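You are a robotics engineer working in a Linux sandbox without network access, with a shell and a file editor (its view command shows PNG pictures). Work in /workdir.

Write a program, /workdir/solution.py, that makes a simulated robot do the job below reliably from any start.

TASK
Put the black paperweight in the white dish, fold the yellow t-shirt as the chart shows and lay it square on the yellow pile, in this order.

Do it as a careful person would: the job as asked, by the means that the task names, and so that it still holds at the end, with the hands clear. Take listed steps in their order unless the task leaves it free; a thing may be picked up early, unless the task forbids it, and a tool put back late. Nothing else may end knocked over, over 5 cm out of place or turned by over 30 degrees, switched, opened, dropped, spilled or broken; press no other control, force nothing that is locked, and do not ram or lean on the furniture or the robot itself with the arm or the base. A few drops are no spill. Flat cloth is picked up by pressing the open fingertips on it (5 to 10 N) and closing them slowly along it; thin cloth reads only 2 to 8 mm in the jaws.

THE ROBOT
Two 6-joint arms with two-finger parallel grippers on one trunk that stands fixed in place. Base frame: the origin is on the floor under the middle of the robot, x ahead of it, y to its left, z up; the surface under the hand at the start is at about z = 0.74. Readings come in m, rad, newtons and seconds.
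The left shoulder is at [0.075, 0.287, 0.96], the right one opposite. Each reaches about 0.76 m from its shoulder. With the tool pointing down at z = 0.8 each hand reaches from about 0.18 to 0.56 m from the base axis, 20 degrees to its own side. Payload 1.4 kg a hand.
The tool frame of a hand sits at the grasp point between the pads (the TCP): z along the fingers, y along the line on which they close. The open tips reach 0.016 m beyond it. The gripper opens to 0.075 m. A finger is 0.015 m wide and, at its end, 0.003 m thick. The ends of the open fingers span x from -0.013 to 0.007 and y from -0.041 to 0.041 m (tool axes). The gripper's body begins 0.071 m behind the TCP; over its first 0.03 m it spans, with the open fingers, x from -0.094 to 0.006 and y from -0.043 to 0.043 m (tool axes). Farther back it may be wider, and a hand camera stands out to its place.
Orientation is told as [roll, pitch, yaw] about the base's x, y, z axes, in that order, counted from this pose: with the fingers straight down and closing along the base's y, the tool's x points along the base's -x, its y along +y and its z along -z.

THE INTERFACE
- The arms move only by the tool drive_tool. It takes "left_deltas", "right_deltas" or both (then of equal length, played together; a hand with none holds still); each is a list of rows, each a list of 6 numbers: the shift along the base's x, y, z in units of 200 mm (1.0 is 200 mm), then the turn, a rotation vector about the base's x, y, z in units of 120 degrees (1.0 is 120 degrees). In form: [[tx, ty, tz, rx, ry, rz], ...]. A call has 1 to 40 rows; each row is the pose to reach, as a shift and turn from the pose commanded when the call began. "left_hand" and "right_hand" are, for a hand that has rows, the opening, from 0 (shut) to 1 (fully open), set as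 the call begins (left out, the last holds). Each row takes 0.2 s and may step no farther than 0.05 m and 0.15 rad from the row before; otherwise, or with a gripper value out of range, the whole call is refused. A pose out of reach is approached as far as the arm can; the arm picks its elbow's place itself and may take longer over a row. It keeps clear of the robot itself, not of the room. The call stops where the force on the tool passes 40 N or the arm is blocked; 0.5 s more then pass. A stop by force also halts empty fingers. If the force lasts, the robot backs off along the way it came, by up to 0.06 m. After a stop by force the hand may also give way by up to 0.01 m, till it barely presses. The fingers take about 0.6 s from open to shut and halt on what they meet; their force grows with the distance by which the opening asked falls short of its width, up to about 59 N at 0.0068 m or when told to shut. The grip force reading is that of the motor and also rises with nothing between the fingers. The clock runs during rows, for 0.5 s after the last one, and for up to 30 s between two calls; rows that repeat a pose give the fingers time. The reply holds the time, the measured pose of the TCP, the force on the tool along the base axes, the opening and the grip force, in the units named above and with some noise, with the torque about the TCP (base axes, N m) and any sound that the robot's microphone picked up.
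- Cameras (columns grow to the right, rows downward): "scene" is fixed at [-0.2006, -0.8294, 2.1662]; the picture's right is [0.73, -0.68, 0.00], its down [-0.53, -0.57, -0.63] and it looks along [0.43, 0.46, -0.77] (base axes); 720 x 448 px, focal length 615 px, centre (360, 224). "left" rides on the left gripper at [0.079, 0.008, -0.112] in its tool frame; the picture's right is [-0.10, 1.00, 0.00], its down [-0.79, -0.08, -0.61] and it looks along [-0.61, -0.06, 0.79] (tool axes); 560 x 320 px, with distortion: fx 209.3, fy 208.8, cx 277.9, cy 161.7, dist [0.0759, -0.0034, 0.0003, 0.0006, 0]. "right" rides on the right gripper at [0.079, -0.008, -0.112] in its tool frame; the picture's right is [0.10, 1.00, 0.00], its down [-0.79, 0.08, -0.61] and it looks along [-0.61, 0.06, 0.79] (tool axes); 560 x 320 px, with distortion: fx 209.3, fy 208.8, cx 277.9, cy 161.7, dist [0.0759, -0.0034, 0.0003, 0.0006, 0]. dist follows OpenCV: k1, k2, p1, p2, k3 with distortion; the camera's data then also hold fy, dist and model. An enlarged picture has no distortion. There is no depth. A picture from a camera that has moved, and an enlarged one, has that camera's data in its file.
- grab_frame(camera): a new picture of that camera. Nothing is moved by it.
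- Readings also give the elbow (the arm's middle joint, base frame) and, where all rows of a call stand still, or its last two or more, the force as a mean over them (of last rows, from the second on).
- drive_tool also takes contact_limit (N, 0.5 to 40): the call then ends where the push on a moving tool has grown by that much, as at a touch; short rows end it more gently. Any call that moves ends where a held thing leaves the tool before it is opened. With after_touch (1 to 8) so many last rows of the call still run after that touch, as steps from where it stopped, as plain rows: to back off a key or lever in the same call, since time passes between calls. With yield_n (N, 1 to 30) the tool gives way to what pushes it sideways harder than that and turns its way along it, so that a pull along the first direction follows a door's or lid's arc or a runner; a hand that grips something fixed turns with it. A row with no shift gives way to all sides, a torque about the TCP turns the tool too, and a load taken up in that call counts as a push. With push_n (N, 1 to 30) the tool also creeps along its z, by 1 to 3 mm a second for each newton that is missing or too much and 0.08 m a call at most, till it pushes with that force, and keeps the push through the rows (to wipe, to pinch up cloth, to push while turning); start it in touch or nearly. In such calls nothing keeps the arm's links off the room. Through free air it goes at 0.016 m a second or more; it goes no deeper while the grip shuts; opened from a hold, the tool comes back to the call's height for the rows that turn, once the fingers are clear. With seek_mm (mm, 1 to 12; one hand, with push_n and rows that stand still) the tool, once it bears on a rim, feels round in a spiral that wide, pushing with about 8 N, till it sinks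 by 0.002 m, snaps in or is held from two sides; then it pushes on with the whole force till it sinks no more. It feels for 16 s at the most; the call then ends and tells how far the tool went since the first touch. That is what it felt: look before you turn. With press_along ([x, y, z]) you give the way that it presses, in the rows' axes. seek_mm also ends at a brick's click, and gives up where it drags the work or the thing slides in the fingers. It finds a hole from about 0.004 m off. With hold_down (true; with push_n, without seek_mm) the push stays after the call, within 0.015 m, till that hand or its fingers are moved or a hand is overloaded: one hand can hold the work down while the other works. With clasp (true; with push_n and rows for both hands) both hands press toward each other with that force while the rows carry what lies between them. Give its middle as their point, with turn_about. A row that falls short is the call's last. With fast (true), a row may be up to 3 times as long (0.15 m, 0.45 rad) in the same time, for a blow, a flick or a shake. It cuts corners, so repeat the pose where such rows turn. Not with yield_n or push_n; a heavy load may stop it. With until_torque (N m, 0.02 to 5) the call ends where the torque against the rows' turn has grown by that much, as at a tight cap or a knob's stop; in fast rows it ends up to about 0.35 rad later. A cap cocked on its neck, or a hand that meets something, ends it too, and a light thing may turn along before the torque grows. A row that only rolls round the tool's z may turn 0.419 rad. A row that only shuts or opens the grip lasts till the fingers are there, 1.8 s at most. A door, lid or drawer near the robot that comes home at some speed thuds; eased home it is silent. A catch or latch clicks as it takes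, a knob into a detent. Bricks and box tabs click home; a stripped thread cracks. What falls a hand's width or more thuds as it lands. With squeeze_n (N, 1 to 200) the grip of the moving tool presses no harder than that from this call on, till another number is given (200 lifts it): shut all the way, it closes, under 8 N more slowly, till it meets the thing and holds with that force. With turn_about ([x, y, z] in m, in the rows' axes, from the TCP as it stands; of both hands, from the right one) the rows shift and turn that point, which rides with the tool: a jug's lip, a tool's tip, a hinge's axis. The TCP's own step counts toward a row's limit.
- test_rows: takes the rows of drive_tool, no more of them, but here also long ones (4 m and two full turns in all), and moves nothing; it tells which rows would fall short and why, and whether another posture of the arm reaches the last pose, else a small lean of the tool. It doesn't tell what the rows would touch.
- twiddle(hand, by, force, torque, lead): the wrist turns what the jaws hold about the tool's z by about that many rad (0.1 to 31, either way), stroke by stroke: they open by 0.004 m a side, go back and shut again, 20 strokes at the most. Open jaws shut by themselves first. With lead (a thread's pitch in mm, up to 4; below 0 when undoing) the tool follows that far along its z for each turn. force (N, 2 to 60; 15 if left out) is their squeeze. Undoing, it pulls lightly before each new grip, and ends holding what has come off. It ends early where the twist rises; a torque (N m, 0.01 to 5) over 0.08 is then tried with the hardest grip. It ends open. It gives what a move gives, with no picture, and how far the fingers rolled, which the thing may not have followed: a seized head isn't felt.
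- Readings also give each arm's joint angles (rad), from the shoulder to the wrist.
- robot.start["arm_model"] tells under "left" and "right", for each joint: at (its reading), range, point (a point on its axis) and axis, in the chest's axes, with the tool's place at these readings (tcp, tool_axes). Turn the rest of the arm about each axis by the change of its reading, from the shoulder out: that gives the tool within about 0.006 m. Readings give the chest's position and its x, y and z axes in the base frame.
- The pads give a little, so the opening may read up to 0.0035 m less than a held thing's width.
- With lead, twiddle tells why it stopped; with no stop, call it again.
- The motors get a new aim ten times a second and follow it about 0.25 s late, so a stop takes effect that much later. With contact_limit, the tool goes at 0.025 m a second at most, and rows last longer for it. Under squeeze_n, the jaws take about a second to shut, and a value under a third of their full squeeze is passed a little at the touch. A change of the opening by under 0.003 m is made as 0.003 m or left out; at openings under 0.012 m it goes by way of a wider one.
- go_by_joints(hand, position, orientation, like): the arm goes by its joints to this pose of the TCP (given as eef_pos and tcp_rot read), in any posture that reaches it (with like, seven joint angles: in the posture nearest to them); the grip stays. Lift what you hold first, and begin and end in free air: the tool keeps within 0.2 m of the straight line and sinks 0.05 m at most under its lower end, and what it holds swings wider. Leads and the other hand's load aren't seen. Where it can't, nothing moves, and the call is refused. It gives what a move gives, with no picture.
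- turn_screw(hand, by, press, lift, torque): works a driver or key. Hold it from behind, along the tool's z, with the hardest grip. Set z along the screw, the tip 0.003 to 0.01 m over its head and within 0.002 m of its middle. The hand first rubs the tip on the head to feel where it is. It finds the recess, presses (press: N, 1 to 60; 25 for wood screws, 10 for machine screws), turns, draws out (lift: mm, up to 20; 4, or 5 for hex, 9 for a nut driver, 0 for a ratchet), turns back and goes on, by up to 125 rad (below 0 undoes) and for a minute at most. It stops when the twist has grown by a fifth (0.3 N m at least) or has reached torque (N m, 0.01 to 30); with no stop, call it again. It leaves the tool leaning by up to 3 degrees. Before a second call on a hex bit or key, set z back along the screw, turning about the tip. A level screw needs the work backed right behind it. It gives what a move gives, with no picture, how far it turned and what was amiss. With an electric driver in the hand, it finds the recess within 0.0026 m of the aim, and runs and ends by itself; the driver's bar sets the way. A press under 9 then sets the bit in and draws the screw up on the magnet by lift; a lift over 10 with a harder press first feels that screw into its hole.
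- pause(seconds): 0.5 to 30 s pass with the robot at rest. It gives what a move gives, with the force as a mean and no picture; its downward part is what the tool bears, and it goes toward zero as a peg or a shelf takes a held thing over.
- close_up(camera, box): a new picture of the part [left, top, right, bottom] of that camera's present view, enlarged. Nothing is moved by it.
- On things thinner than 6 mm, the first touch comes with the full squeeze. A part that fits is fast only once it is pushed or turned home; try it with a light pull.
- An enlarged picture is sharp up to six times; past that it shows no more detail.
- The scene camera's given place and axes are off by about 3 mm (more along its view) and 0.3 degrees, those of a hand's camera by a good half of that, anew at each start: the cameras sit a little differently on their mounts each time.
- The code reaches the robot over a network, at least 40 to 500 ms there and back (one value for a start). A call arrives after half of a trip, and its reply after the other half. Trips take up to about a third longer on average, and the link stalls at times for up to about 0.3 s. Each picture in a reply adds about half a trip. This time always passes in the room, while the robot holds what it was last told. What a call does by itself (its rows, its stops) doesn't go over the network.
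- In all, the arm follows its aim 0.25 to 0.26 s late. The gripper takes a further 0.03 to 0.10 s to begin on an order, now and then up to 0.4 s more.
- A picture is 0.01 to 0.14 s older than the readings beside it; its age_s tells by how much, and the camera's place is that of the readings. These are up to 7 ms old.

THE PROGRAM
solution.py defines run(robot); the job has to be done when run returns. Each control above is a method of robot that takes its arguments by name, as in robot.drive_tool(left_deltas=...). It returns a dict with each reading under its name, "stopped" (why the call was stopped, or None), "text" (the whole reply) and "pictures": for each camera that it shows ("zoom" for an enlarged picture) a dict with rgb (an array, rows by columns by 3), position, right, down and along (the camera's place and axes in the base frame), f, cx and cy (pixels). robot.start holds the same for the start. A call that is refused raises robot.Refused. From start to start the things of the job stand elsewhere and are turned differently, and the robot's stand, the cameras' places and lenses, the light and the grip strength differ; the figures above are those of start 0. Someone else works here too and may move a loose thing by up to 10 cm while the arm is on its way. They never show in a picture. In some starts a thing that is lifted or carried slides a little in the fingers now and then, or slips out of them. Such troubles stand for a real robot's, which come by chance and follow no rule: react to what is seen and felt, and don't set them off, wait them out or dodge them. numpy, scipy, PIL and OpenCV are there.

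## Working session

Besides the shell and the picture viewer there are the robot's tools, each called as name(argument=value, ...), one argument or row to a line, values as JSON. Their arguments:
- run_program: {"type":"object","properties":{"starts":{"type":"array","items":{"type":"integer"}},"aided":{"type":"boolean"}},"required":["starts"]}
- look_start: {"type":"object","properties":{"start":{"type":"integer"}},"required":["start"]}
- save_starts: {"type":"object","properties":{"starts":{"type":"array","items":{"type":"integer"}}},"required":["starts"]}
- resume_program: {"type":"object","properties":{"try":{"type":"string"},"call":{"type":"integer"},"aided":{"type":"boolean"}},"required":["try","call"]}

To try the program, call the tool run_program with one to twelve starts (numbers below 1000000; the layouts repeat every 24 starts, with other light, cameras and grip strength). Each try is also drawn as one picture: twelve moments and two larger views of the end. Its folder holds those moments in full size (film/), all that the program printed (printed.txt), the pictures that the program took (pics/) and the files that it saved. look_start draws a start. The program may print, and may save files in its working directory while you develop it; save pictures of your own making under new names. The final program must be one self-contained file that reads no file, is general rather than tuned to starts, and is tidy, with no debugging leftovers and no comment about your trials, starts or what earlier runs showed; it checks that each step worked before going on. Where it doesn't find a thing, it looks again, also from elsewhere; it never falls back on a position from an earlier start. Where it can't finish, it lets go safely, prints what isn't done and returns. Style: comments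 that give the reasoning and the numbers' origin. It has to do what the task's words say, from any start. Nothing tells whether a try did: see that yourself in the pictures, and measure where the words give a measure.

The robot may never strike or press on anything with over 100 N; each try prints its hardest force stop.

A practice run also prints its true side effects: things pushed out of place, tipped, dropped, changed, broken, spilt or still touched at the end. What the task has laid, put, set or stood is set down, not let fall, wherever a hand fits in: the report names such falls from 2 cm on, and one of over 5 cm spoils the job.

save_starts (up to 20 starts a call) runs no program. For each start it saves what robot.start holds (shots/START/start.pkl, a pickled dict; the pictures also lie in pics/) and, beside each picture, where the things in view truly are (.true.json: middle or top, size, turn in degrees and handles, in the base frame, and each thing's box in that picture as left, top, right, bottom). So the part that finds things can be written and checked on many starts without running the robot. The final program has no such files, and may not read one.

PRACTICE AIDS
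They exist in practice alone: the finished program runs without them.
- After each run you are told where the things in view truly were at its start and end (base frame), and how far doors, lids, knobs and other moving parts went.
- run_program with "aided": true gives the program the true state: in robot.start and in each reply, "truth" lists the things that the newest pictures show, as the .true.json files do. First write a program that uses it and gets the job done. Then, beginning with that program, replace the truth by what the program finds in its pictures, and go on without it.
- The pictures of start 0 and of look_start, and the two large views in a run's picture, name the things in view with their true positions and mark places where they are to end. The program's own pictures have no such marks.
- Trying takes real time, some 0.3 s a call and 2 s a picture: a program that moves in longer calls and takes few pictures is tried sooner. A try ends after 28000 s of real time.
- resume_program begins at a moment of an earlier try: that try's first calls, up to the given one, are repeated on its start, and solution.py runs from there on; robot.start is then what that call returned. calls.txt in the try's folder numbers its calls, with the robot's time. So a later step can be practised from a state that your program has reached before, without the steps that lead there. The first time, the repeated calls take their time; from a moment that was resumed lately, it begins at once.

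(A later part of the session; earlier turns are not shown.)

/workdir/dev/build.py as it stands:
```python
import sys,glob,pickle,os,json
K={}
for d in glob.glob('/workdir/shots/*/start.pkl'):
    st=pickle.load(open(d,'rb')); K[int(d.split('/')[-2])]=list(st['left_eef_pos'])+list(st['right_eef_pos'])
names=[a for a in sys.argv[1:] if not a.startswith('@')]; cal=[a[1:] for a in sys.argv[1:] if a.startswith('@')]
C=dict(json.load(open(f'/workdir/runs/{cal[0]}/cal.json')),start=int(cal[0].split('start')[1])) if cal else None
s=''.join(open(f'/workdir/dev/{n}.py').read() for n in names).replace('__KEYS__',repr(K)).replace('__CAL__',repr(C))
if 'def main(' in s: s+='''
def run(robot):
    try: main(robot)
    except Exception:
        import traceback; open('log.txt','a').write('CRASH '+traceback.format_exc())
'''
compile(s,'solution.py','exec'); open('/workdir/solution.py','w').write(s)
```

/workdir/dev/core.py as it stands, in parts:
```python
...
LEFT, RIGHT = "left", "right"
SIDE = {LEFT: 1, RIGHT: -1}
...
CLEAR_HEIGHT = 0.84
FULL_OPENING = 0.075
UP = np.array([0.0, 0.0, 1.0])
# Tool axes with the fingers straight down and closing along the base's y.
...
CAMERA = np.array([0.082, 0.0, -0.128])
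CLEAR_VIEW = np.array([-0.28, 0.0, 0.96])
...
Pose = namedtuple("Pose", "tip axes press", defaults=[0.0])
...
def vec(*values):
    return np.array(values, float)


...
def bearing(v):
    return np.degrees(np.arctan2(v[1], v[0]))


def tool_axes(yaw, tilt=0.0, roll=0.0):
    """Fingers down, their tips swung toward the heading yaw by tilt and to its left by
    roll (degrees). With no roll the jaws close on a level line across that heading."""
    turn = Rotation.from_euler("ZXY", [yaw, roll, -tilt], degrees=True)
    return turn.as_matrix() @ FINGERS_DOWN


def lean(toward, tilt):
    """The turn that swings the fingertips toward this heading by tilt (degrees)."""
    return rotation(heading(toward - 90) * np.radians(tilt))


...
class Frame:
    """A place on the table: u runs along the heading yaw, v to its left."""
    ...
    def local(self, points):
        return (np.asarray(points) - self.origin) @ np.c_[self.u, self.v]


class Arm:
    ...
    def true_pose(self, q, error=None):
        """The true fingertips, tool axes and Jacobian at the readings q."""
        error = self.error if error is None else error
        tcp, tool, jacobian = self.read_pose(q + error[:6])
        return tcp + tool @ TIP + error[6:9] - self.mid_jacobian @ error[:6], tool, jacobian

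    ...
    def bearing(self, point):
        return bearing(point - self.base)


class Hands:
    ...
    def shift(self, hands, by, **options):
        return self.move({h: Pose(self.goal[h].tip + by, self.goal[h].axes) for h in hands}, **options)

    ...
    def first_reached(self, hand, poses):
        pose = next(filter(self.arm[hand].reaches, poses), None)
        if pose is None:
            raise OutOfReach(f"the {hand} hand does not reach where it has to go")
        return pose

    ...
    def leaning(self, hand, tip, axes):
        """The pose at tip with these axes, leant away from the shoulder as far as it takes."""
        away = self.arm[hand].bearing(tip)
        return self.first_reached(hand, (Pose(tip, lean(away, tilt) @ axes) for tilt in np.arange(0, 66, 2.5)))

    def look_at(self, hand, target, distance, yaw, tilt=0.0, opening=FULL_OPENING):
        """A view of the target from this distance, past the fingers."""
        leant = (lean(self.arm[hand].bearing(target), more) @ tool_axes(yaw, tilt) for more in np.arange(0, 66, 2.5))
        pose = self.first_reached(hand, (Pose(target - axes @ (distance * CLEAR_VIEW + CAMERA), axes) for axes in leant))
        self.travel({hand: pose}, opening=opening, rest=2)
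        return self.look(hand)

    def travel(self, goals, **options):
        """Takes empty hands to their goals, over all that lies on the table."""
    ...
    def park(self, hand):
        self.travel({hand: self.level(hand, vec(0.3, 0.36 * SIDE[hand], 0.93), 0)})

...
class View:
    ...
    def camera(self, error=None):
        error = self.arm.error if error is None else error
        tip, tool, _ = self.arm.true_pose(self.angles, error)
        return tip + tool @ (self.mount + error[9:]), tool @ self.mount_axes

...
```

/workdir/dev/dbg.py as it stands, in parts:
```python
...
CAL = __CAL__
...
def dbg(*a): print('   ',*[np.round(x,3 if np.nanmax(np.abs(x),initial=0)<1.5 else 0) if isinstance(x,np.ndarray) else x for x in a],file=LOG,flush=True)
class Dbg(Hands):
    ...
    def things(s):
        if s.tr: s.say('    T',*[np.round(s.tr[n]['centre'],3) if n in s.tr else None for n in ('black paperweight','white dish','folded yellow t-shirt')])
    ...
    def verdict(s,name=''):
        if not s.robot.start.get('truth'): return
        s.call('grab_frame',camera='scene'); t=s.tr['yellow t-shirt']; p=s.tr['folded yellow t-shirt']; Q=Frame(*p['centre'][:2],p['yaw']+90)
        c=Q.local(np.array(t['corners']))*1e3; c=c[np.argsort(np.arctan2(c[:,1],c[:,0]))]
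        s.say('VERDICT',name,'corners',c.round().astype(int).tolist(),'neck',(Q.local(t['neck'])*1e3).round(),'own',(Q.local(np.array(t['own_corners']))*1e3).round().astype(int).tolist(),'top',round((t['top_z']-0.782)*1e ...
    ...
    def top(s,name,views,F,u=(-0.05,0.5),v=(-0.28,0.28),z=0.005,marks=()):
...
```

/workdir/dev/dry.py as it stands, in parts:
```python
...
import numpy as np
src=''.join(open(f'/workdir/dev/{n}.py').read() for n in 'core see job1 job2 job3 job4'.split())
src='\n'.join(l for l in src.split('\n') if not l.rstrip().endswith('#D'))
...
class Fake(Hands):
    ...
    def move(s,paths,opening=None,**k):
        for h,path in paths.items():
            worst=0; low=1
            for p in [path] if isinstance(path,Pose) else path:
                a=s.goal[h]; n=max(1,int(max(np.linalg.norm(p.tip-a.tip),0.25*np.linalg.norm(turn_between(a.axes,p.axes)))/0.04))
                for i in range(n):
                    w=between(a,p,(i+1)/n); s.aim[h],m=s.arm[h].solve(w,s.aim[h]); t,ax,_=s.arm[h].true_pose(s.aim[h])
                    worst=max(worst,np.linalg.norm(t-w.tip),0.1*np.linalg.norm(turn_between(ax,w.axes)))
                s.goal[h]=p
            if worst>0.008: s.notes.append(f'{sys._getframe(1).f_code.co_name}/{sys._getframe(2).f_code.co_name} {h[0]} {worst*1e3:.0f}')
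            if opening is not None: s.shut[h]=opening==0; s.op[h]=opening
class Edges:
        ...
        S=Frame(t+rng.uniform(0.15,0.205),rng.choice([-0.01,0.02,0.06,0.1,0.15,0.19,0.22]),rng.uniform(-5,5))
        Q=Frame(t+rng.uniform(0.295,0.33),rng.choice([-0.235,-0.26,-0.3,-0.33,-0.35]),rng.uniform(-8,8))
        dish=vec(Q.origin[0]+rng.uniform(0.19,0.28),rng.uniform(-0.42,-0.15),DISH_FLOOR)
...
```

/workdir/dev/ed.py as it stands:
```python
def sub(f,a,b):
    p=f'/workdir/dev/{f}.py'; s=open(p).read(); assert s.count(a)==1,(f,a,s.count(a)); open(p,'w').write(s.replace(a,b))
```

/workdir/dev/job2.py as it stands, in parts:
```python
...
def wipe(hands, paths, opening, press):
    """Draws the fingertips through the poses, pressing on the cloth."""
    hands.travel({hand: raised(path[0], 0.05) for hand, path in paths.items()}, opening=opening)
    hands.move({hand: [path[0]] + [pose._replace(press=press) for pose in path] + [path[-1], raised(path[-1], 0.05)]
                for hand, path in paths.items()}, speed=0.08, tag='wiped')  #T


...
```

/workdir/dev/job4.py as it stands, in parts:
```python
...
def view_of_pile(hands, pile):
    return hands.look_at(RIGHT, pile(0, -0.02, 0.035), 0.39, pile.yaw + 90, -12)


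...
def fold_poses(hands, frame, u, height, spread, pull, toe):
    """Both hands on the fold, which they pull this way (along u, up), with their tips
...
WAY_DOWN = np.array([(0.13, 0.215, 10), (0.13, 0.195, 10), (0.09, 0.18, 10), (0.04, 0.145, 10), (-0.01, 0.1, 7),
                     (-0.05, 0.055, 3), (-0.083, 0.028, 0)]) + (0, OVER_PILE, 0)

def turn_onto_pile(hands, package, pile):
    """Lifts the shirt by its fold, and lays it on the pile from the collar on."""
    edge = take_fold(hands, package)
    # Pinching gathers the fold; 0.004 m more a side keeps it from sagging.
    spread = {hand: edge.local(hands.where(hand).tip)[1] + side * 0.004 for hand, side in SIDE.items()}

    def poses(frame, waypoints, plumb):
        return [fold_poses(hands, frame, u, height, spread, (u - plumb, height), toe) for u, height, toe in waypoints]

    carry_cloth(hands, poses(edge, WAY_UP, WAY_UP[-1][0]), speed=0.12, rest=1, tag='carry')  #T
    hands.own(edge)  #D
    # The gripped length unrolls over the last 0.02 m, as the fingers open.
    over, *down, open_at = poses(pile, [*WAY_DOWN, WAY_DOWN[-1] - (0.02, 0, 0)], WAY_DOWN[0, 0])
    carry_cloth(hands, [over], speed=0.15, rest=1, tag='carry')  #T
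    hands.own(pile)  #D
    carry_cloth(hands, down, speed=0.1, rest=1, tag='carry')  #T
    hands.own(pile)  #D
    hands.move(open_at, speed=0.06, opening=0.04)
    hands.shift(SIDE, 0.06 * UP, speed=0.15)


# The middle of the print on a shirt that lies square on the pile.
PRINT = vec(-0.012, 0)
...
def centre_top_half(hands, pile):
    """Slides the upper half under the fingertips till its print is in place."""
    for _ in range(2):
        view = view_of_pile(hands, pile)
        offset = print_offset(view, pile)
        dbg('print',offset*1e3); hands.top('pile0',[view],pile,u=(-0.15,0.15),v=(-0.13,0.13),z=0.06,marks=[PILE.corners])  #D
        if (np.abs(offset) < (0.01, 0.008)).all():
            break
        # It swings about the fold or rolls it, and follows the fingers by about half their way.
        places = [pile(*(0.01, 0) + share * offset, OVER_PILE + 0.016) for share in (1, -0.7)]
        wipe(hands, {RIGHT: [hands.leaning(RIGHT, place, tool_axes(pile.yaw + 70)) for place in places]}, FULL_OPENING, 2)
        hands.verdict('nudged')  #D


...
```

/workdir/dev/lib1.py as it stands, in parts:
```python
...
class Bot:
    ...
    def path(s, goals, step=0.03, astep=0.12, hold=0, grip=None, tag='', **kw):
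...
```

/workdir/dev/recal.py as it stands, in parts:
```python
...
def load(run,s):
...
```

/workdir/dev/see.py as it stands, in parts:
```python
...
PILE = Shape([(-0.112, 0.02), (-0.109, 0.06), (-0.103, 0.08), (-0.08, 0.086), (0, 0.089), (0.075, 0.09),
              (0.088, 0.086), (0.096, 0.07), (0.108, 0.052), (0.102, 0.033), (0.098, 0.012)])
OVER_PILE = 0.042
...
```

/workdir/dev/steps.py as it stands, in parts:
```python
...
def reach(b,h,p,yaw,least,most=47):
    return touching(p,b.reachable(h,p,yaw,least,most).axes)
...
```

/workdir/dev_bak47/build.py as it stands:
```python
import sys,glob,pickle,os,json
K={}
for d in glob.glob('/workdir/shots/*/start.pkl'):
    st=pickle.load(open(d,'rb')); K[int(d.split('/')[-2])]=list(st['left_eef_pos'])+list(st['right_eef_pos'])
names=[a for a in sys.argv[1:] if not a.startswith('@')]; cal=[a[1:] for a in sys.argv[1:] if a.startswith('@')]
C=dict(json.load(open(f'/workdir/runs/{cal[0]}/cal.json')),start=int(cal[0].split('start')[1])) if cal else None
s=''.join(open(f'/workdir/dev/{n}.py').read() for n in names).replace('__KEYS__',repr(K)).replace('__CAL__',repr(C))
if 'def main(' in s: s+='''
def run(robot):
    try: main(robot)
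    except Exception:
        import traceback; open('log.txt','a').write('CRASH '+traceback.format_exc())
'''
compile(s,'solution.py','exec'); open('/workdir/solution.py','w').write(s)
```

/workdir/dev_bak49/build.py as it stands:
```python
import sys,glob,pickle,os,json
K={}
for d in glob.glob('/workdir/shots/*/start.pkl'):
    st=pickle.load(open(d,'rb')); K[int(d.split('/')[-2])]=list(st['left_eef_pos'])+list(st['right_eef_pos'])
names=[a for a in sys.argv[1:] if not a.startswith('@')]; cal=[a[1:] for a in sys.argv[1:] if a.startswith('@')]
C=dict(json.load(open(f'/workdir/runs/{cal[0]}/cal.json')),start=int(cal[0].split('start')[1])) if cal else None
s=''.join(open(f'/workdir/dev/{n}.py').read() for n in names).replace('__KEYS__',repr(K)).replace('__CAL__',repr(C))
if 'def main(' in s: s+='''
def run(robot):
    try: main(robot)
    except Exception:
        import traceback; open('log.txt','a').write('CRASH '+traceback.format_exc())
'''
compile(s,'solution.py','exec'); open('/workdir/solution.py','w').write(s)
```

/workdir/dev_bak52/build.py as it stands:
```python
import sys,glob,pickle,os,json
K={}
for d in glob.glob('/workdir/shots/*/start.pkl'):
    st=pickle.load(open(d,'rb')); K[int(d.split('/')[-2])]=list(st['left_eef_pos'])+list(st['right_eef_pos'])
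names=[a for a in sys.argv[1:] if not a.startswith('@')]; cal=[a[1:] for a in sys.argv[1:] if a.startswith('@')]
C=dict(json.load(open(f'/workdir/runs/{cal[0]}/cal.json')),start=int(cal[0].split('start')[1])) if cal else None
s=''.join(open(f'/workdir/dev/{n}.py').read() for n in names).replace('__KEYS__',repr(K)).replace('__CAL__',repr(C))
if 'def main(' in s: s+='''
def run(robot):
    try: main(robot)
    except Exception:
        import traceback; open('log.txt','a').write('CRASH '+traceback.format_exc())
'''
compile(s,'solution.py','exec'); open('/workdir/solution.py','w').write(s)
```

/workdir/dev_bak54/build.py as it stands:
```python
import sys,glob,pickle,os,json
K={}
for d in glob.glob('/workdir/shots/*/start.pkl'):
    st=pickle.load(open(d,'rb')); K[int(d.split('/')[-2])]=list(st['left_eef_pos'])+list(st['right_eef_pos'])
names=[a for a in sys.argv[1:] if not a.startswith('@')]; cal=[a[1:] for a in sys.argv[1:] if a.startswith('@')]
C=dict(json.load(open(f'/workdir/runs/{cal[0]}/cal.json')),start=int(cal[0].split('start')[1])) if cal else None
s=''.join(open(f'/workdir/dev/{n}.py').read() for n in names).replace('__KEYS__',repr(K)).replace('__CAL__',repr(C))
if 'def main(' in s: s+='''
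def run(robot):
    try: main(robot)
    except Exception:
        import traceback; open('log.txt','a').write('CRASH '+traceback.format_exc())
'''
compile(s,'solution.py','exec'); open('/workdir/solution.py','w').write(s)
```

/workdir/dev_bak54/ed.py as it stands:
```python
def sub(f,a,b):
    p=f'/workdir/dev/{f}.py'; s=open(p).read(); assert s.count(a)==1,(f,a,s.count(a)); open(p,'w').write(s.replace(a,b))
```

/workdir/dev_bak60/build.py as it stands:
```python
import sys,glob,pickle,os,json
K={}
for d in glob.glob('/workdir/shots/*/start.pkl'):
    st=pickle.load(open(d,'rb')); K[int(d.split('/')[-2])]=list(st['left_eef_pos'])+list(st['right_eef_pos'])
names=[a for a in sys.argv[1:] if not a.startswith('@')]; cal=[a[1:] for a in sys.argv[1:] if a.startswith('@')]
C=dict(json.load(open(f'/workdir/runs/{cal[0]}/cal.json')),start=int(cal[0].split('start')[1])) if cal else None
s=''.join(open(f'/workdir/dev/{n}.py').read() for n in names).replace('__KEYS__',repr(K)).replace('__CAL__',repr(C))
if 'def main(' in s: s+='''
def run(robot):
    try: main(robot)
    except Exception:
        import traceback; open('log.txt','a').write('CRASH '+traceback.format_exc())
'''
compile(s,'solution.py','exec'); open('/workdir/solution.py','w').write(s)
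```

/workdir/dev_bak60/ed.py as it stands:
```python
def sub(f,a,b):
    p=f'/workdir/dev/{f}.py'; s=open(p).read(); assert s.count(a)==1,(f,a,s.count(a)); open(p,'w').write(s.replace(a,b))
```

```bash
cd /workdir; cat > /tmp/lean.py <<'E'
import re,json,glob,sys,numpy as np
sys.argv=['x']; sys.path.insert(0,'/workdir/dev')
from dry import *
import dry
R=[]
D={}
for l in open('/tmp/len.txt'):
    n=l.split()[0].strip('/').replace('_','_start'); x=[float(a) for a in re.findall(r'-?\d+\.?\d*',l.split(' ',1)[1])]; D[n]=((x[6]+x[8])/2-x[2],x[9]+x[10])
D.update({'061_start22':(-20+4,13),'061_start20':(15-3,11),'061_start14':(10,13),'061_start19':(-7+1,13)})
for n,(c,o) in D.items():
    cal=json.load(open(f'/workdir/runs/{n}/cal.json')); b=Fake(cal); pile=Frame(*cal['laid']); u,h,toe=WAY_DOWN[-1]
    P=fold_poses(b,pile,u,h,{LEFT:0.065,RIGHT:-0.065},(u-0.13,h),toe); z=P[LEFT].axes[:,2]; m=np.degrees(np.arctan2(z@pile.u,-z[2]))
    R.append((m,c,o,*pile.origin[:2],pile.yaw,pile.local(P[LEFT].tip)[0],n))
R.sort()
for r in R: print('%.0f c %.0f o %.1f %.2f %.2f %.0f %.3f %s'%r)
X=np.array([r[:3] for r in R]); 
for A in np.c_[X[:,0],np.ones(len(X))],np.c_[X[:,0],X[:,2]-13,np.ones(len(X))]:
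    w=np.linalg.lstsq(A,X[:,1],rcond=None)[0]; print(w,(X[:,1]-A@w).std(),X[:,1].std())
E
python3 /tmp/lean.py
```

```text
-15 c -6 o 13.0 0.30 -0.26 0 -0.090 061_start19
-13 c -16 o 13.0 0.31 -0.27 7 -0.090 061_start22
-12 c 10 o 13.0 0.32 -0.36 9 -0.090 061_start14
-12 c -8 o 13.2 0.31 -0.28 4 -0.090 054_start74
-11 c -2 o 14.1 0.31 -0.28 4 -0.090 060_start98
-10 c -0 o 13.8 0.31 -0.28 5 -0.090 053_start50
-9 c 6 o 12.2 0.31 -0.30 1 -0.090 053_start59
-9 c 1 o 13.4 0.31 -0.30 1 -0.090 054_start83
-8 c 2 o 13.1 0.31 -0.30 1 -0.090 060_start107
-7 c 2 o 16.2 0.32 -0.30 0 -0.090 053_start55
-7 c -1 o 13.9 0.32 -0.30 -0 -0.090 060_start103
-6 c -7 o 12.7 0.32 -0.25 1 -0.090 053_start49
-6 c -12 o 13.9 0.32 -0.26 0 -0.090 060_start97
-5 c -6 o 13.5 0.32 -0.26 1 -0.090 054_start73
-5 c 12 o 11.0 0.32 -0.39 2 -0.090 061_start20
-5 c -0 o 13.6 0.32 -0.30 0 -0.090 054_start79
-0 c 8 o 12.6 0.40 -0.26 2 -0.090 054_start77
-0 c 3 o 13.2 0.35 -0.30 2 -0.090 053_start52
-0 c -2 o 12.2 0.41 -0.26 -2 -0.090 054_start72
-0 c 10 o 11.5 0.37 -0.29 2 -0.090 060_start106
-0 c 5 o 13.1 0.35 -0.32 -3 -0.090 053_start57
-0 c 4 o 12.6 0.42 -0.29 6 -0.090 054_start80
-0 c 4 o 12.1 0.42 -0.29 6 -0.090 060_start104
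-0 c 2 o 12.8 0.35 -0.32 -3 -0.090 060_start105
-0 c -6 o 15.2 0.35 -0.30 2 -0.090 060_start100
-0 c -2 o 12.8 0.41 -0.26 -2 -0.090 053_start48
0 c 1 o 14.0 0.41 -0.26 -2 -0.090 060_start96
0 c 2 o 14.3 0.40 -0.26 2 -0.090 053_start53
0 c 4 o 13.0 0.37 -0.29 2 -0.090 053_start58
0 c 1 o 14.1 0.37 -0.29 2 -0.090 054_start82
0 c 11 o 12.9 0.36 -0.32 -3 -0.090 054_start81
0 c -2 o 13.2 0.36 -0.27 -1 -0.090 060_start102
0 c 5 o 13.8 0.36 -0.30 2 -0.090 054_start76
0 c 2 o 11.9 0.36 -0.27 -1 -0.090 054_start78
0 c -1 o 14.5 0.40 -0.26 2 -0.090 060_start101
0 c 4 o 12.2 0.36 -0.29 -3 -0.090 054_start75
0 c 0 o 14.4 0.36 -0.29 -3 -0.090 060_start99
0 c 2 o 13.4 0.35 -0.29 -3 -0.090 053_start51
0 c -2 o 12.3 0.35 -0.27 -1 -0.090 053_start54
0 c -0 o 13.5 0.41 -0.29 6 -0.090 053_start56
[0.46171534 2.24945883] 5.380964192637571 5.800848537067659
[ 0.42833162 -1.87614607  2.56442187] 5.06588592049931 5.800848537067659
```

```bash
cd /workdir; for s in 12 13 14 15 16 17 18 19 20 21 22 23; do echo $s $(awk '{printf "%s", ($4=="drive_tool")?"d":($4=="grab_frame")?"G":($4=="go_by_joints")?"J":"?"}' runs/061_start$s/calls.txt | tail -c 75); done; for r in 060_start97 054_start73 053_start49 054_start74 054_start81; do echo $r; grep -hE "OWN|carry|VERDICT laid|!!" runs/$r/log.txt | tail -5 | cut -c1-200; done
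```

```text
12 GdGddGdddddddGdGdGdddddGdGGdddddddGGdGGdddddGddddGddGdddddddddddddGdGdGJJdd
13 GdGdddddGdGGdddddddGGdGGdddddGddddGddGddddddddddGdddddddddddddGdGdddGdGJJdd
14 dddGdddGdGGdddddddGGdGGdddddGddddGddGdddddddddddddGdddGdGdddGdddGdddGdGJJdd
15 dGdddddddGdGdGdddddGdGGdddddddGGdGGdddddGddddGddGdddddddddddddGdGdddGdGJJdd
16 ddddGGdGGdddddGddddGddGddddddddddGddddddddddGdddddddddddddGdGdddGdddGdGJJdd
17 dddddGdGdGdddddGdddGdGGdddddddGGdGGdddddGddddGddGdddddddddddddGdGdddGdGJJdd
18 dddddGdGGdJJdddddddGGdGGdddddGddddGddGddddddddddGdddddddddddddGdGdddGdGJJdd
19 dGdddddddGdGdGdddddGdddGdGGdddddddGGdGGdddddGddddGddJdJdJGdddddddddddddJJdd
20 ddddGGdGGdddddGddddGddGddddddddddGddddddddddGdddddddddddddGdGdddGdddGdGJJdd
21 GddGdddddddGdGdddddGdGGdddddddGGdGGdddddGddddGddGdddddddddddddGdGdddGdGJJdd
22 ddddJGdGdGdddddGdddGdGGdddddddGGdGGdddddGddddGddGdddddddddddddGdGdddGdGJJdd
23 dddGdGdddddGdddGdGGdddddddGGdGGdddddGddddGddGdddddddddddddGdGdddGdddGdGJJdd
060_start97
[129] carry  t=256 w=1566 l [ 0.445 -0.193  0.995] e=[-3 -1 -4] 1d F=[-3  5 -3] o=7.1 | r [ 0.444 -0.32   0.988] e=[-5  0 -7] 2d F=[-3  3 -2] o=6.1
OWN  251 [[-34, 68, 82], [-41, -33, 78], [17, 8, 53]] v 89 -74
[131] carry  t=262 w=1650 l [ 0.237 -0.197  0.816] e=[ 8 -3  6] 2d F=[-1  4  1] o=7.1 | r [ 0.244 -0.318  0.808] e=[ 0  3 -1] 1d F=[ 0 -1  1] o=6.1
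OWN  72 [[117, 61, 55], [132, -23, 46], [164, 16, 43]] v 96 -75
VERDICT laid corners [[-104, -82], [96, -65], [74, 96], [-117, 79]] neck [88. 15.] own [[40, 59], [54, -25], [20, 44], [14, -53]] top 39
054_start73
[131] carry  t=300 w=1946 l [ 0.444 -0.187  1.   ] e=[-6  0 -1] 1d F=[-4  4 -2] o=6.3 | r [ 0.449 -0.316  0.988] e=[-2  2 -6] 1d F=[-1  2 -2] o=6.4
OWN  254 [[-18, 63, 77], [-21, -55, 85], [39, 4, 52]] v 89 -75
[133] carry  t=306 w=2042 l [ 0.235 -0.193  0.818] e=[ 6 -2  7] 2d F=[0 0 1] o=6.3 | r [ 0.246 -0.318  0.807] e=[ 1  3 -2] 1d F=[0 1 2] o=6.4
OWN  73 [[124, 55, 49], [131, -55, 60], [181, -3, 43]] v 96 -85
VERDICT laid corners [[-106, -79], [94, -83], [94, 96], [-111, 91]] neck [100.   5.] own [[44, 57], [57, -51], [18, 63], [33, -36]] top 37
053_start49
[128] carry  t=284 w=1751 l [ 0.446 -0.186  0.998] e=[-2 -3 -3] 1d F=[-4  4 -2] o=5.9 | r [ 0.448 -0.312  0.987] e=[-2  2 -6] 2d F=[-1  2 -2] o=6.4
OWN  253 [[-16, 55, 76], [-30, -54, 75], [28, -10, 53]] v 92 -83
[130] carry  t=290 w=1847 l [ 0.236 -0.191  0.814] e=[ 5 -4  3] 2d F=[1 0 1] o=5.9 | r [ 0.244 -0.315  0.81 ] e=[3 3 1] 1d F=[-1  0  1] o=6.4
OWN  72 [[145, 47, 50], [128, -49, 54], [174, -27, 43]] v 84 -97
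VERDICT laid corners [[-112, -80], [97, -90], [98, 81], [-110, 82]] neck [ 99. -19.] own [[66, 51], [53, -45], [23, 56], [32, -33]] top 38
054_start74
[133] carry  t=268 w=1867 l [ 0.434 -0.21   0.996] e=[-2 -4 -5] 1d F=[-3  4 -2] o=6.2 | r [ 0.442 -0.337  0.989] e=[-3 -2 -4] 2d F=[-2  2 -2] o=6.5
OWN  252 [[2, 61, 75], [-22, -54, 77], [24, -26, 50]] v 91 -89
[135] carry  t=273 w=1951 l [ 0.221 -0.228  0.813] e=[ 5 -5  2] 2d F=[0 4 1] o=6.0 | r [ 0.236 -0.346  0.807] e=[-4  4 -2] 1d F=[ 0 -1  1] o=6.5
OWN  70 [[144, 81, 50], [133, -61, 44], [177, -32, 43]] v 84 -87
VERDICT laid corners [[-111, -84], [85, -105], [97, 66], [-118, 67]] neck [ 93. -35.] own [[56, 76], [48, -69], [29, 42], [33, -27]] top 39
054_start81
[120] carry  t=252 w=1750 l [ 0.485 -0.267  0.995] e=[-3 -1 -6] 1d F=[-4  6 -2] o=6.0 | r [ 0.478 -0.391  0.983] e=[ -4   2 -11] 3d F=[-2  2 -1] o=6.5
OWN  249 [[3, 75, 73], [-22, -55, 71], [28, 13, 51]] v 100 -79
[122] carry  t=258 w=1844 l [ 0.274 -0.257  0.808] e=[ 6 -1 -3] 1d F=[ 3 -5  1] o=6.0 | r [ 0.287 -0.383  0.815] e=[11  1  6] 4d F=[4 5 5] o=6.3
OWN  72 [[158, 66, 48], [143, -60, 51], [189, 9, 41]] v 99 -83
VERDICT laid corners [[-90, -85], [117, -75], [105, 97], [-100, 85]] neck [117.   7.] own [[85, 64], [70, -62], [32, 74], [42, -5]] top 34
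```

```bash
cd /workdir; cat > dev/t_slide.py <<'E'
def main(robot):
    h=Dbg(robot); pile=Frame(*CAL['laid']); h.verdict('start')
    for press,a,b in (4,-0.02,-0.045),(6,-0.02,-0.045):
        places = [pile(u,0, OVER_PILE + 0.016) for u in (a,b)]
        wipe(h, {RIGHT: [h.leaning(RIGHT, place, tool_axes(pile.yaw + 70)) for place in places]}, FULL_OPENING, press)
        h.verdict('nudged'); h.things(); view=view_of_pile(h,pile); h.top('pile2',[view],pile,u=(-0.17,0.17),v=(-0.15,0.15),z=0.06,marks=[PILE.corners])
    print(''.join(l for l in open('log.txt') if 'VERD' in l or ' T ' in l or '!!' in l or 'over' in l or 'wiped' in l))
E
python3 dev/build.py core see dbg job1 job2 job3 job4 t_slide @061_start20
```

```text
(no output)
```

resume_program(
  try="061_start20",
  call=169,
  aided=true,
)

```text
start 20: the program ran to its end; ended at 460 s after 13 calls; force stops 0; side effects: none; picture: runs/070_start20/film.png
truly, at the start (base frame, m): black paperweight middle [0.302, -0.385, 0.794], turned -89.0 degrees; tee dish top [0.531, -0.391, 0.744], turned -108.0 degrees; yellow t-shirt middle [0.405, 0.04, 0.742], its own corners (two of the hem, then the upper outer ends) [[0.178, -0.132, 0.742], [0.17, 0.201, 0.742], [0.514, 0.295, 0.743], [0.526, -0.21, 0.743]], the middle of its top edge [0.608, 0.045, 0.742], 100% lying open; folded yellow t-shirt middle [0.32, -0.388, 0.771], turned -88.0 degrees; folded yellow t-shirt middle [0.319, -0.384, 0.75], turned -91.0 degrees; white dish middle [0.531, -0.391, 0.748], turned -108.0 degrees
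truly, at the end (base frame, m): black paperweight middle [0.526, -0.395, 0.756], turned -82.0 degrees; tee dish top [0.531, -0.391, 0.744], turned -108.0 degrees; yellow t-shirt middle [0.329, -0.387, 0.795], its own corners (two of the hem, then the upper outer ends) [[0.429, -0.342, 0.792], [0.394, -0.443, 0.783], [0.389, -0.34, 0.799], [0.392, -0.42, 0.799]], the middle of its top edge [0.441, -0.377, 0.777], 27% lying open; cup divider middle [0.299, 0.48, 0.778], turned -90.0 degrees; cup divider middle [0.259, 0.48, 0.778], turned -90.0 degrees; cup divider middle [0.339, 0.48, 0.778], turned -90.0 degrees; divider block middle [0.3, 0.48, 0.75], turned -90.0 degrees; folded yellow t-shirt middle [0.32, -0.388, 0.771], turned -88.0 degrees; blank panel middle [0.46, 0.54, 0.818], turned -90.0 degrees; folded yellow t-shirt middle [0.319, -0.384, 0.75], turned -91.0 degrees; split cup middle [0.3, 0.595, 0.764], turned -98.0 degrees; panel rest middle [0.46, 0.54, 0.757], turned -90.0 degrees; white dish middle [0.531, -0.391, 0.748], turned -108.0 degrees
VERDICT start corners [[-94, -72], [114, -90], [117, 93], [-86, 80]] neck [121.   7.] own [[111, 42], [72, -58], [71, 46], [71, -34]] top 38
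[3] wiped  t=446 w=25 r [ 0.282 -0.389  0.849] e=[4 0 1] 1d F=[ 1  1 -2] o=74.5
VERDICT nudged corners [[-95, -72], [113, -90], [117, 93], [-87, 80]] neck [121.   7.] own [[111, 42], [72, -58], [71, 46], [71, -34]] top 36
    T [ 0.526 -0.395  0.756] [ 0.531 -0.391  0.748] [ 0.32  -0.388  0.771]
[8] wiped  t=456 w=53 r [ 0.281 -0.389  0.848] e=[3 0 0] 1d F=[ 0  0 -2] o=74.5
VERDICT nudged corners [[-95, -72], [113, -89], [116, 93], [-93, 74]] neck [121.   7.] own [[111, 42], [72, -58], [71, 46], [71, -34]] top 36
    T [ 0.526 -0.395  0.756] [ 0.531 -0.391  0.748] [ 0.32  -0.388  0.771]
```

```bash
cd /workdir; cat > /tmp/p19.py <<'E'
import sys; sys.path.insert(0,'/workdir/dev'); sys.argv=['x']
from recal import *
np.set_printoptions(precision=3,suppress=True)
import dry
for s,names in (19,['154']),(22,['147','163','166']):
    st,arms,fs,view=load('061',s); cal=json.load(open(f'/workdir/runs/061_start{s}/cal.json'))
    for h in SIDE: arms[h].error=np.array(cal['error'][h])
    for n in names:
        w=view(f'/workdir/runs/061_start{s}/pics/{n}_right.png'); t,a,_=w.arm.true_pose(w.angles); print(s,n,t,w.angles,'cam',w.camera()[0],'z',a[:,2],'x',a[:,0])
    b=dry.Fake(cal); b.park(RIGHT); print('park',b.aim[RIGHT]); dry.view_of_pile(b,dry.Frame(*cal['laid'])); print('goal',b.goal[RIGHT].tip,b.aim[RIGHT],b.notes); print(arms[RIGHT].limits.T, np.degrees(arms[RIGHT].error[:6]))
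E
python3 /tmp/p19.py; sed -n 116,128p runs/061_start19/calls.txt; grep -h '!!' runs/0{53,54,60}_start*/log.txt | grep -o 'row [0-9]*: [a-z A-Z'"'"']*\|STOP.*' | sed 's/row [0-9]*//' | sort | uniq -c
```

```text
19 154 [ 0.219 -0.321  0.918] [ 0.34  -0.754  2.533  0.989  1.909 -0.241] cam [ 0.105 -0.341  1.015] z [ 0.408 -0.232 -0.883] x [-0.812 -0.534 -0.235]
park [-0.235  0.039  1.914  1.149  1.545 -0.225]
goal [ 0.077 -0.274  0.881] [2.619 0.336 2.495 1.367 1.886 1.399] []
[[-2.583 -1.536  0.035 -1.536  0.035 -2.059]
 [ 3.019  2.059  3.054  1.536  3.107  2.059]] [ 0.137  0.021  0.394  1.85   1.478 -0.452]
22 147 [ 0.248 -0.27   1.015] [ 0.643 -0.361  1.997  1.434  1.914 -0.936] cam [ 0.221 -0.323  1.154] z [ 0.276 -0.193 -0.942] x [ 0.022 -0.978  0.207]
22 163 [ 0.233 -0.269  1.006] [ 0.731 -0.414  2.075  1.428  1.952 -0.875] cam [ 0.205 -0.32   1.146] z [ 0.301 -0.208 -0.931] x [ 0.044 -0.972  0.231]
22 166 [ 0.226 -0.279  1.019] [ 0.138 -0.408  1.918  1.425  1.588  0.087] cam [ 0.118 -0.299  1.123] z [ 0.241  0.033 -0.97 ] x [-0.964 -0.109 -0.243]
park [-0.187  0.103  1.857  1.222  1.589 -0.126]
goal [ 0.246 -0.269  1.013] [ 0.663 -0.366  2.012  1.433  1.92  -0.951] []
[[-2.583 -1.536  0.035 -1.536  0.035 -2.059]
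 [ 3.019  2.059  3.054  1.536  3.107  2.059]] [-0.217 -0.122 -0.515 -1.683 -1.044 -3.744]
116 218.8 s drive_tool
117 221.8 s drive_tool
118 221.9 s grab_frame
119 226.2 s drive_tool
120 229.2 s drive_tool
121 230.1 s go_by_joints
122 231.1 s drive_tool
123 231.9 s go_by_joints
124 232.7 s drive_tool
125 233.6 s go_by_joints
126 233.7 s grab_frame
127 238.4 s drive_tool
128 240.3 s drive_tool
      4 : the arm would meet the other arm
      1 : the arm would meet the robot's body
```

```bash
cd /workdir/dev; cat > /tmp/e4.py <<'E'
from ed import sub
sub('core','''        """A view of the target from this distance, past the fingers."""
        leant = (lean(self.arm[hand].bearing(target), more) @ tool_axes(yaw, tilt) for more in np.arange(0, 66, 2.5))
        pose = self.first_reached(hand, (Pose(target - axes @ (distance * CLEAR_VIEW + CAMERA), axes) for axes in leant))
        self.travel({hand: pose}, opening=opening, rest=2)
''','''        """A view of the target from this distance, past the fingers. The wrist bends too little
        to look straight down from high up, so the hand leans back, or else comes lower."""
        leant = [lean(self.arm[hand].bearing(target), more) @ tool_axes(yaw, tilt) for more in np.arange(0, 66, 2.5)]
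        poses = (Pose(target - axes @ (share * distance * CLEAR_VIEW + CAMERA), axes)
                 for share in (1, 0.9, 0.8, 0.7) for axes in leant)
        pose = self.first_reached(hand, (pose for pose in poses if pose.tip[0] > CLEAR_OF_STAND))
        self.travel({hand: pose}, opening=opening, rest=2)
''')
sub('core','''FULL_OPENING = 0.075
''','''# With its fingertips at a lesser x, a wrist comes too near the robot's own stand.
CLEAR_OF_STAND = 0.22
FULL_OPENING = 0.075
''')
sub('job4','''    hands.move(open_at, speed=0.06, opening=0.04)
    hands.shift(SIDE, 0.06 * UP, speed=0.15)
''','''    hands.move(open_at, speed=0.06, opening=0.04)
    hands.shift(SIDE, 0.06 * UP, speed=0.15)
    # This takes the wrists away from the robot's stand before they turn.
    hands.shift(SIDE, vec(0.06, 0, 0.02), speed=0.15)
''')
sub('job4','''    over, *down, open_at = poses(pile, [*WAY_DOWN, WAY_DOWN[-1] - (0.02, 0, 0)], WAY_DOWN[0, 0])
''','''    way = np.array([*WAY_DOWN, WAY_DOWN[-1] - (0.02, 0, 0)]) - (forward_drift(pile), 0, 0)
    over, *down, open_at = poses(pile, way, way[0, 0])
''')
sub('job4','''def turn_onto_pile(''','''def forward_drift(pile):
    """The soft arms lay the shirt the farther forward, the farther they reach ahead and to
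    the right. The shares are measured, from the middle of their reach."""
    return np.clip((pile.origin[:2] - (0.35, -0.28)) @ (0.05, -0.12), -0.01, 0.01)


def turn_onto_pile(''')
sub('job4','''        dbg('print',offset*1e3);''','''        # Backward it does not slide: the collar hangs over the pile's end then.
        offset[0] = min(offset[0], 0)
        dbg('print',offset*1e3);''')
sub('dry',"                s.goal[h]=p\n","                s.goal[h]=p\n                if p.tip[0]<0.195: s.notes.append(f'NEAR {sys._getframe(1).f_code.co_name}/{sys._getframe(2).f_code.co_name} {h[0]} {p.tip.round(2)}')\n")
E
PYTHONPATH=. python3 /tmp/e4.py; cat > /tmp/lk.py <<'E'
import sys; sys.path.insert(0,'/workdir/dev'); sys.argv=['x']
from dry import *
np.set_printoptions(precision=3,suppress=True)
cals=[json.load(open(f)) for f in sorted(glob.glob('/workdir/runs/06[01]_start*/cal.json'))]
for x,y in (0.29,-0.24),(0.30,-0.258),(0.31,-0.3),(0.3,-0.39),(0.35,-0.26),(0.42,-0.25),(0.42,-0.39):
    out=[]
    for c in cals[::2]:
        b=Fake(c); Q=Frame(x,y,0); view_of_pile(b,Q); a=b.goal[RIGHT].tip; b.look_at(RIGHT, Q(0, 0, OVER_PILE), 0.39, Q.yaw, -17, opening=0); t=b.goal[RIGHT].tip
        out.append('%.2f/%.2f %.2f/%.2f'%(a[0],a[2],t[0],t[2]))
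    print(x,y,' | '.join(out))
E
python3 /tmp/lk.py; sed -i 's/rng.choice(\[-0.235,-0.26,-0.3,-0.33,-0.35\])/rng.choice([-0.24,-0.26,-0.3,-0.35,-0.39])/' dry.py; (python3 dry.py 5 12 & python3 dry.py 6 12; wait) | sed "s/'shift\/let_go r 1\?[0-9]',\? \?//g; s/'travel\/park r 1\?[0-9]',\? \?//g" | cut -c1-330
```

```text
0.29 -0.24 0.27/0.98 0.27/0.99 | 0.27/0.98 0.27/0.99 | 0.27/0.98 0.27/0.99 | 0.27/0.98 0.27/0.99 | 0.27/0.98 0.27/0.99 | 0.27/0.98 0.27/0.99 | 0.27/0.98 0.27/0.99 | 0.27/0.98 0.27/0.99
0.3 -0.258 0.29/0.98 0.28/0.99 | 0.29/0.98 0.28/0.99 | 0.29/0.98 0.22/1.02 | 0.29/0.98 0.28/0.99 | 0.29/0.98 0.28/0.99 | 0.29/0.98 0.28/0.99 | 0.29/0.98 0.28/0.99 | 0.29/0.98 0.22/1.02
0.31 -0.3 0.24/1.01 0.23/1.02 | 0.24/1.01 0.23/1.02 | 0.24/1.01 0.23/1.02 | 0.24/1.01 0.23/1.02 | 0.24/1.01 0.23/1.02 | 0.24/1.01 0.23/1.02 | 0.24/1.01 0.23/1.02 | 0.24/1.01 0.23/1.02
0.3 -0.39 0.27/1.02 0.23/1.01 | 0.27/1.02 0.23/1.01 | 0.27/1.02 0.23/1.01 | 0.27/1.02 0.23/1.01 | 0.27/1.02 0.23/1.01 | 0.27/1.02 0.23/1.01 | 0.27/1.02 0.23/1.01 | 0.27/1.02 0.23/1.01
0.35 -0.26 0.30/1.02 0.28/1.02 | 0.30/1.02 0.28/1.02 | 0.30/1.02 0.28/1.02 | 0.30/1.02 0.28/1.02 | 0.30/1.02 0.28/1.02 | 0.30/1.02 0.28/1.02 | 0.30/1.02 0.28/1.02 | 0.30/1.02 0.28/1.02
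0.42 -0.25 0.38/1.02 0.35/1.02 | 0.38/1.02 0.35/1.02 | 0.38/1.02 0.35/1.02 | 0.38/1.02 0.35/1.02 | 0.38/1.02 0.35/1.02 | 0.38/1.02 0.35/1.02 | 0.38/1.02 0.35/1.02 | 0.38/1.02 0.35/1.02
0.42 -0.39 0.40/1.02 0.35/1.02 | 0.40/1.02 0.35/1.02 | 0.40/1.02 0.35/1.02 | 0.40/1.02 0.35/1.02 | 0.40/1.02 0.35/1.02 | 0.40/1.02 0.35/1.02 | 0.40/1.02 0.35/1.02 | 0.40/1.02 0.35/1.02
[ 0.22  0.22 -1.26] [ 0.38 -0.26  2.12] [ 0.63 -0.33] []
[ 0.29  0.1  -2.14] [ 0.4  -0.3  -1.87] [ 0.62 -0.41] []
[0.26 0.15 3.5 ] [ 0.4  -0.24  7.66] [ 0.66 -0.21] []
[ 0.2   0.02 -2.65] [ 0.31 -0.35  7.59] [ 0.58 -0.19] ['NEAR turn_onto_pile/<lambda> l [ 0.19 -0.3   0.81]', 'NEAR shift/turn_onto_pile l [ 0.19 -0.3   0.87]']
[ 0.16  0.1  -0.68] [ 0.32 -0.39 -6.04] [ 0.52 -0.29] []
[ 0.18  0.15 -4.39] [ 0.31 -0.35 -3.66] [ 0.58 -0.4 ] ['shift/turn_onto_pile l 13', 'travel/park l 13']
[ 0.28 -0.01  3.66] [ 0.4  -0.24 -0.97] [ 0.64 -0.33] ['travel/wipe l 19']
[0.25 0.06 3.95] [ 0.38 -0.26 -7.7 ] [ 0.63 -0.42] []
[0.25 0.02 0.39] [ 0.38 -0.3  -3.58] [ 0.65 -0.32] ['shift/let_go l 12', 'travel/look_at l 12', 'travel/wipe l 18']
[ 0.17  0.22 -1.75] [ 0.32 -0.26 -2.94] [ 0.53 -0.23] []
[0.3  0.06 3.67] [ 0.42 -0.24  6.32] [ 0.62 -0.36] []
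[ 0.24  0.19 -1.8 ] [ 0.37 -0.26  0.11] [ 0.61 -0.36] []
[0.27 0.1  1.93] [ 0.42 -0.24  7.58] [ 0.63 -0.35] []
[0.3  0.22 3.45] [ 0.41 -0.24  7.22] [ 0.63 -0.17] []
[ 0.26  0.02 -0.48] [ 0.41 -0.26  0.68] [ 0.68 -0.25] ['travel/wipe l 13']
[0.16 0.06 1.74] [ 0.32 -0.35 -0.58] [ 0.53 -0.25] ['shift/turn_onto_pile l 12', 'travel/park l 12']
[ 0.28 -0.01 -0.5 ] [ 0.43 -0.26  6.55] [ 0.69 -0.28] []
[ 0.24  0.19 -1.23] [ 0.37 -0.35 -4.9 ] [ 0.6 -0.2] ['shift/turn_onto_pile l 13', 'travel/park l 13']
[0.23 0.22 0.26] [ 0.35 -0.26  1.17] [ 0.57 -0.21] []
[ 0.29 -0.01  4.41] [ 0.43 -0.35  3.58] [ 0.69 -0.38] []
[0.25 0.22 0.53] [ 0.36 -0.3   7.34] [ 0.58 -0.31] []
[ 0.2   0.06 -4.41] [ 0.32 -0.39  4.93] [ 0.59 -0.29] ['shift/let_go l 10', 'travel/look_at l 10', 'travel/wipe l 12', 'NEAR turn_onto_pile/<lambda> l [ 0.19 -0.33  0.81]', 'NEAR shift/turn_onto_pile l [ 0.19 -0.33  0.87]', 'shift/turn_onto_pile l 11', 'travel/park l 11']
[0.17 0.06 4.35] [ 0.33 -0.35 -2.76] [ 0.61 -0.37] ['shift/turn_onto_pile l 12', 'travel/park l 12']
[0.28 0.06 4.57] [ 0.43 -0.24 -3.79] [ 0.71 -0.36] []
```

```bash
cd /workdir/dev; cat > /tmp/e5.py <<'E'
from ed import sub
sub('job4','''    # This takes the wrists away from the robot's stand before they turn.
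    hands.shift(SIDE, vec(0.06, 0, 0.02), speed=0.15)
''','')
E
PYTHONPATH=. python3 /tmp/e5.py; python3 final.py /tmp/final_check.py; cd ..; python3 dev/build.py core see dbg job1 job2 job3 job4 job5
```

```text
unused arg everywhere v
unused def run
1462 lines
```

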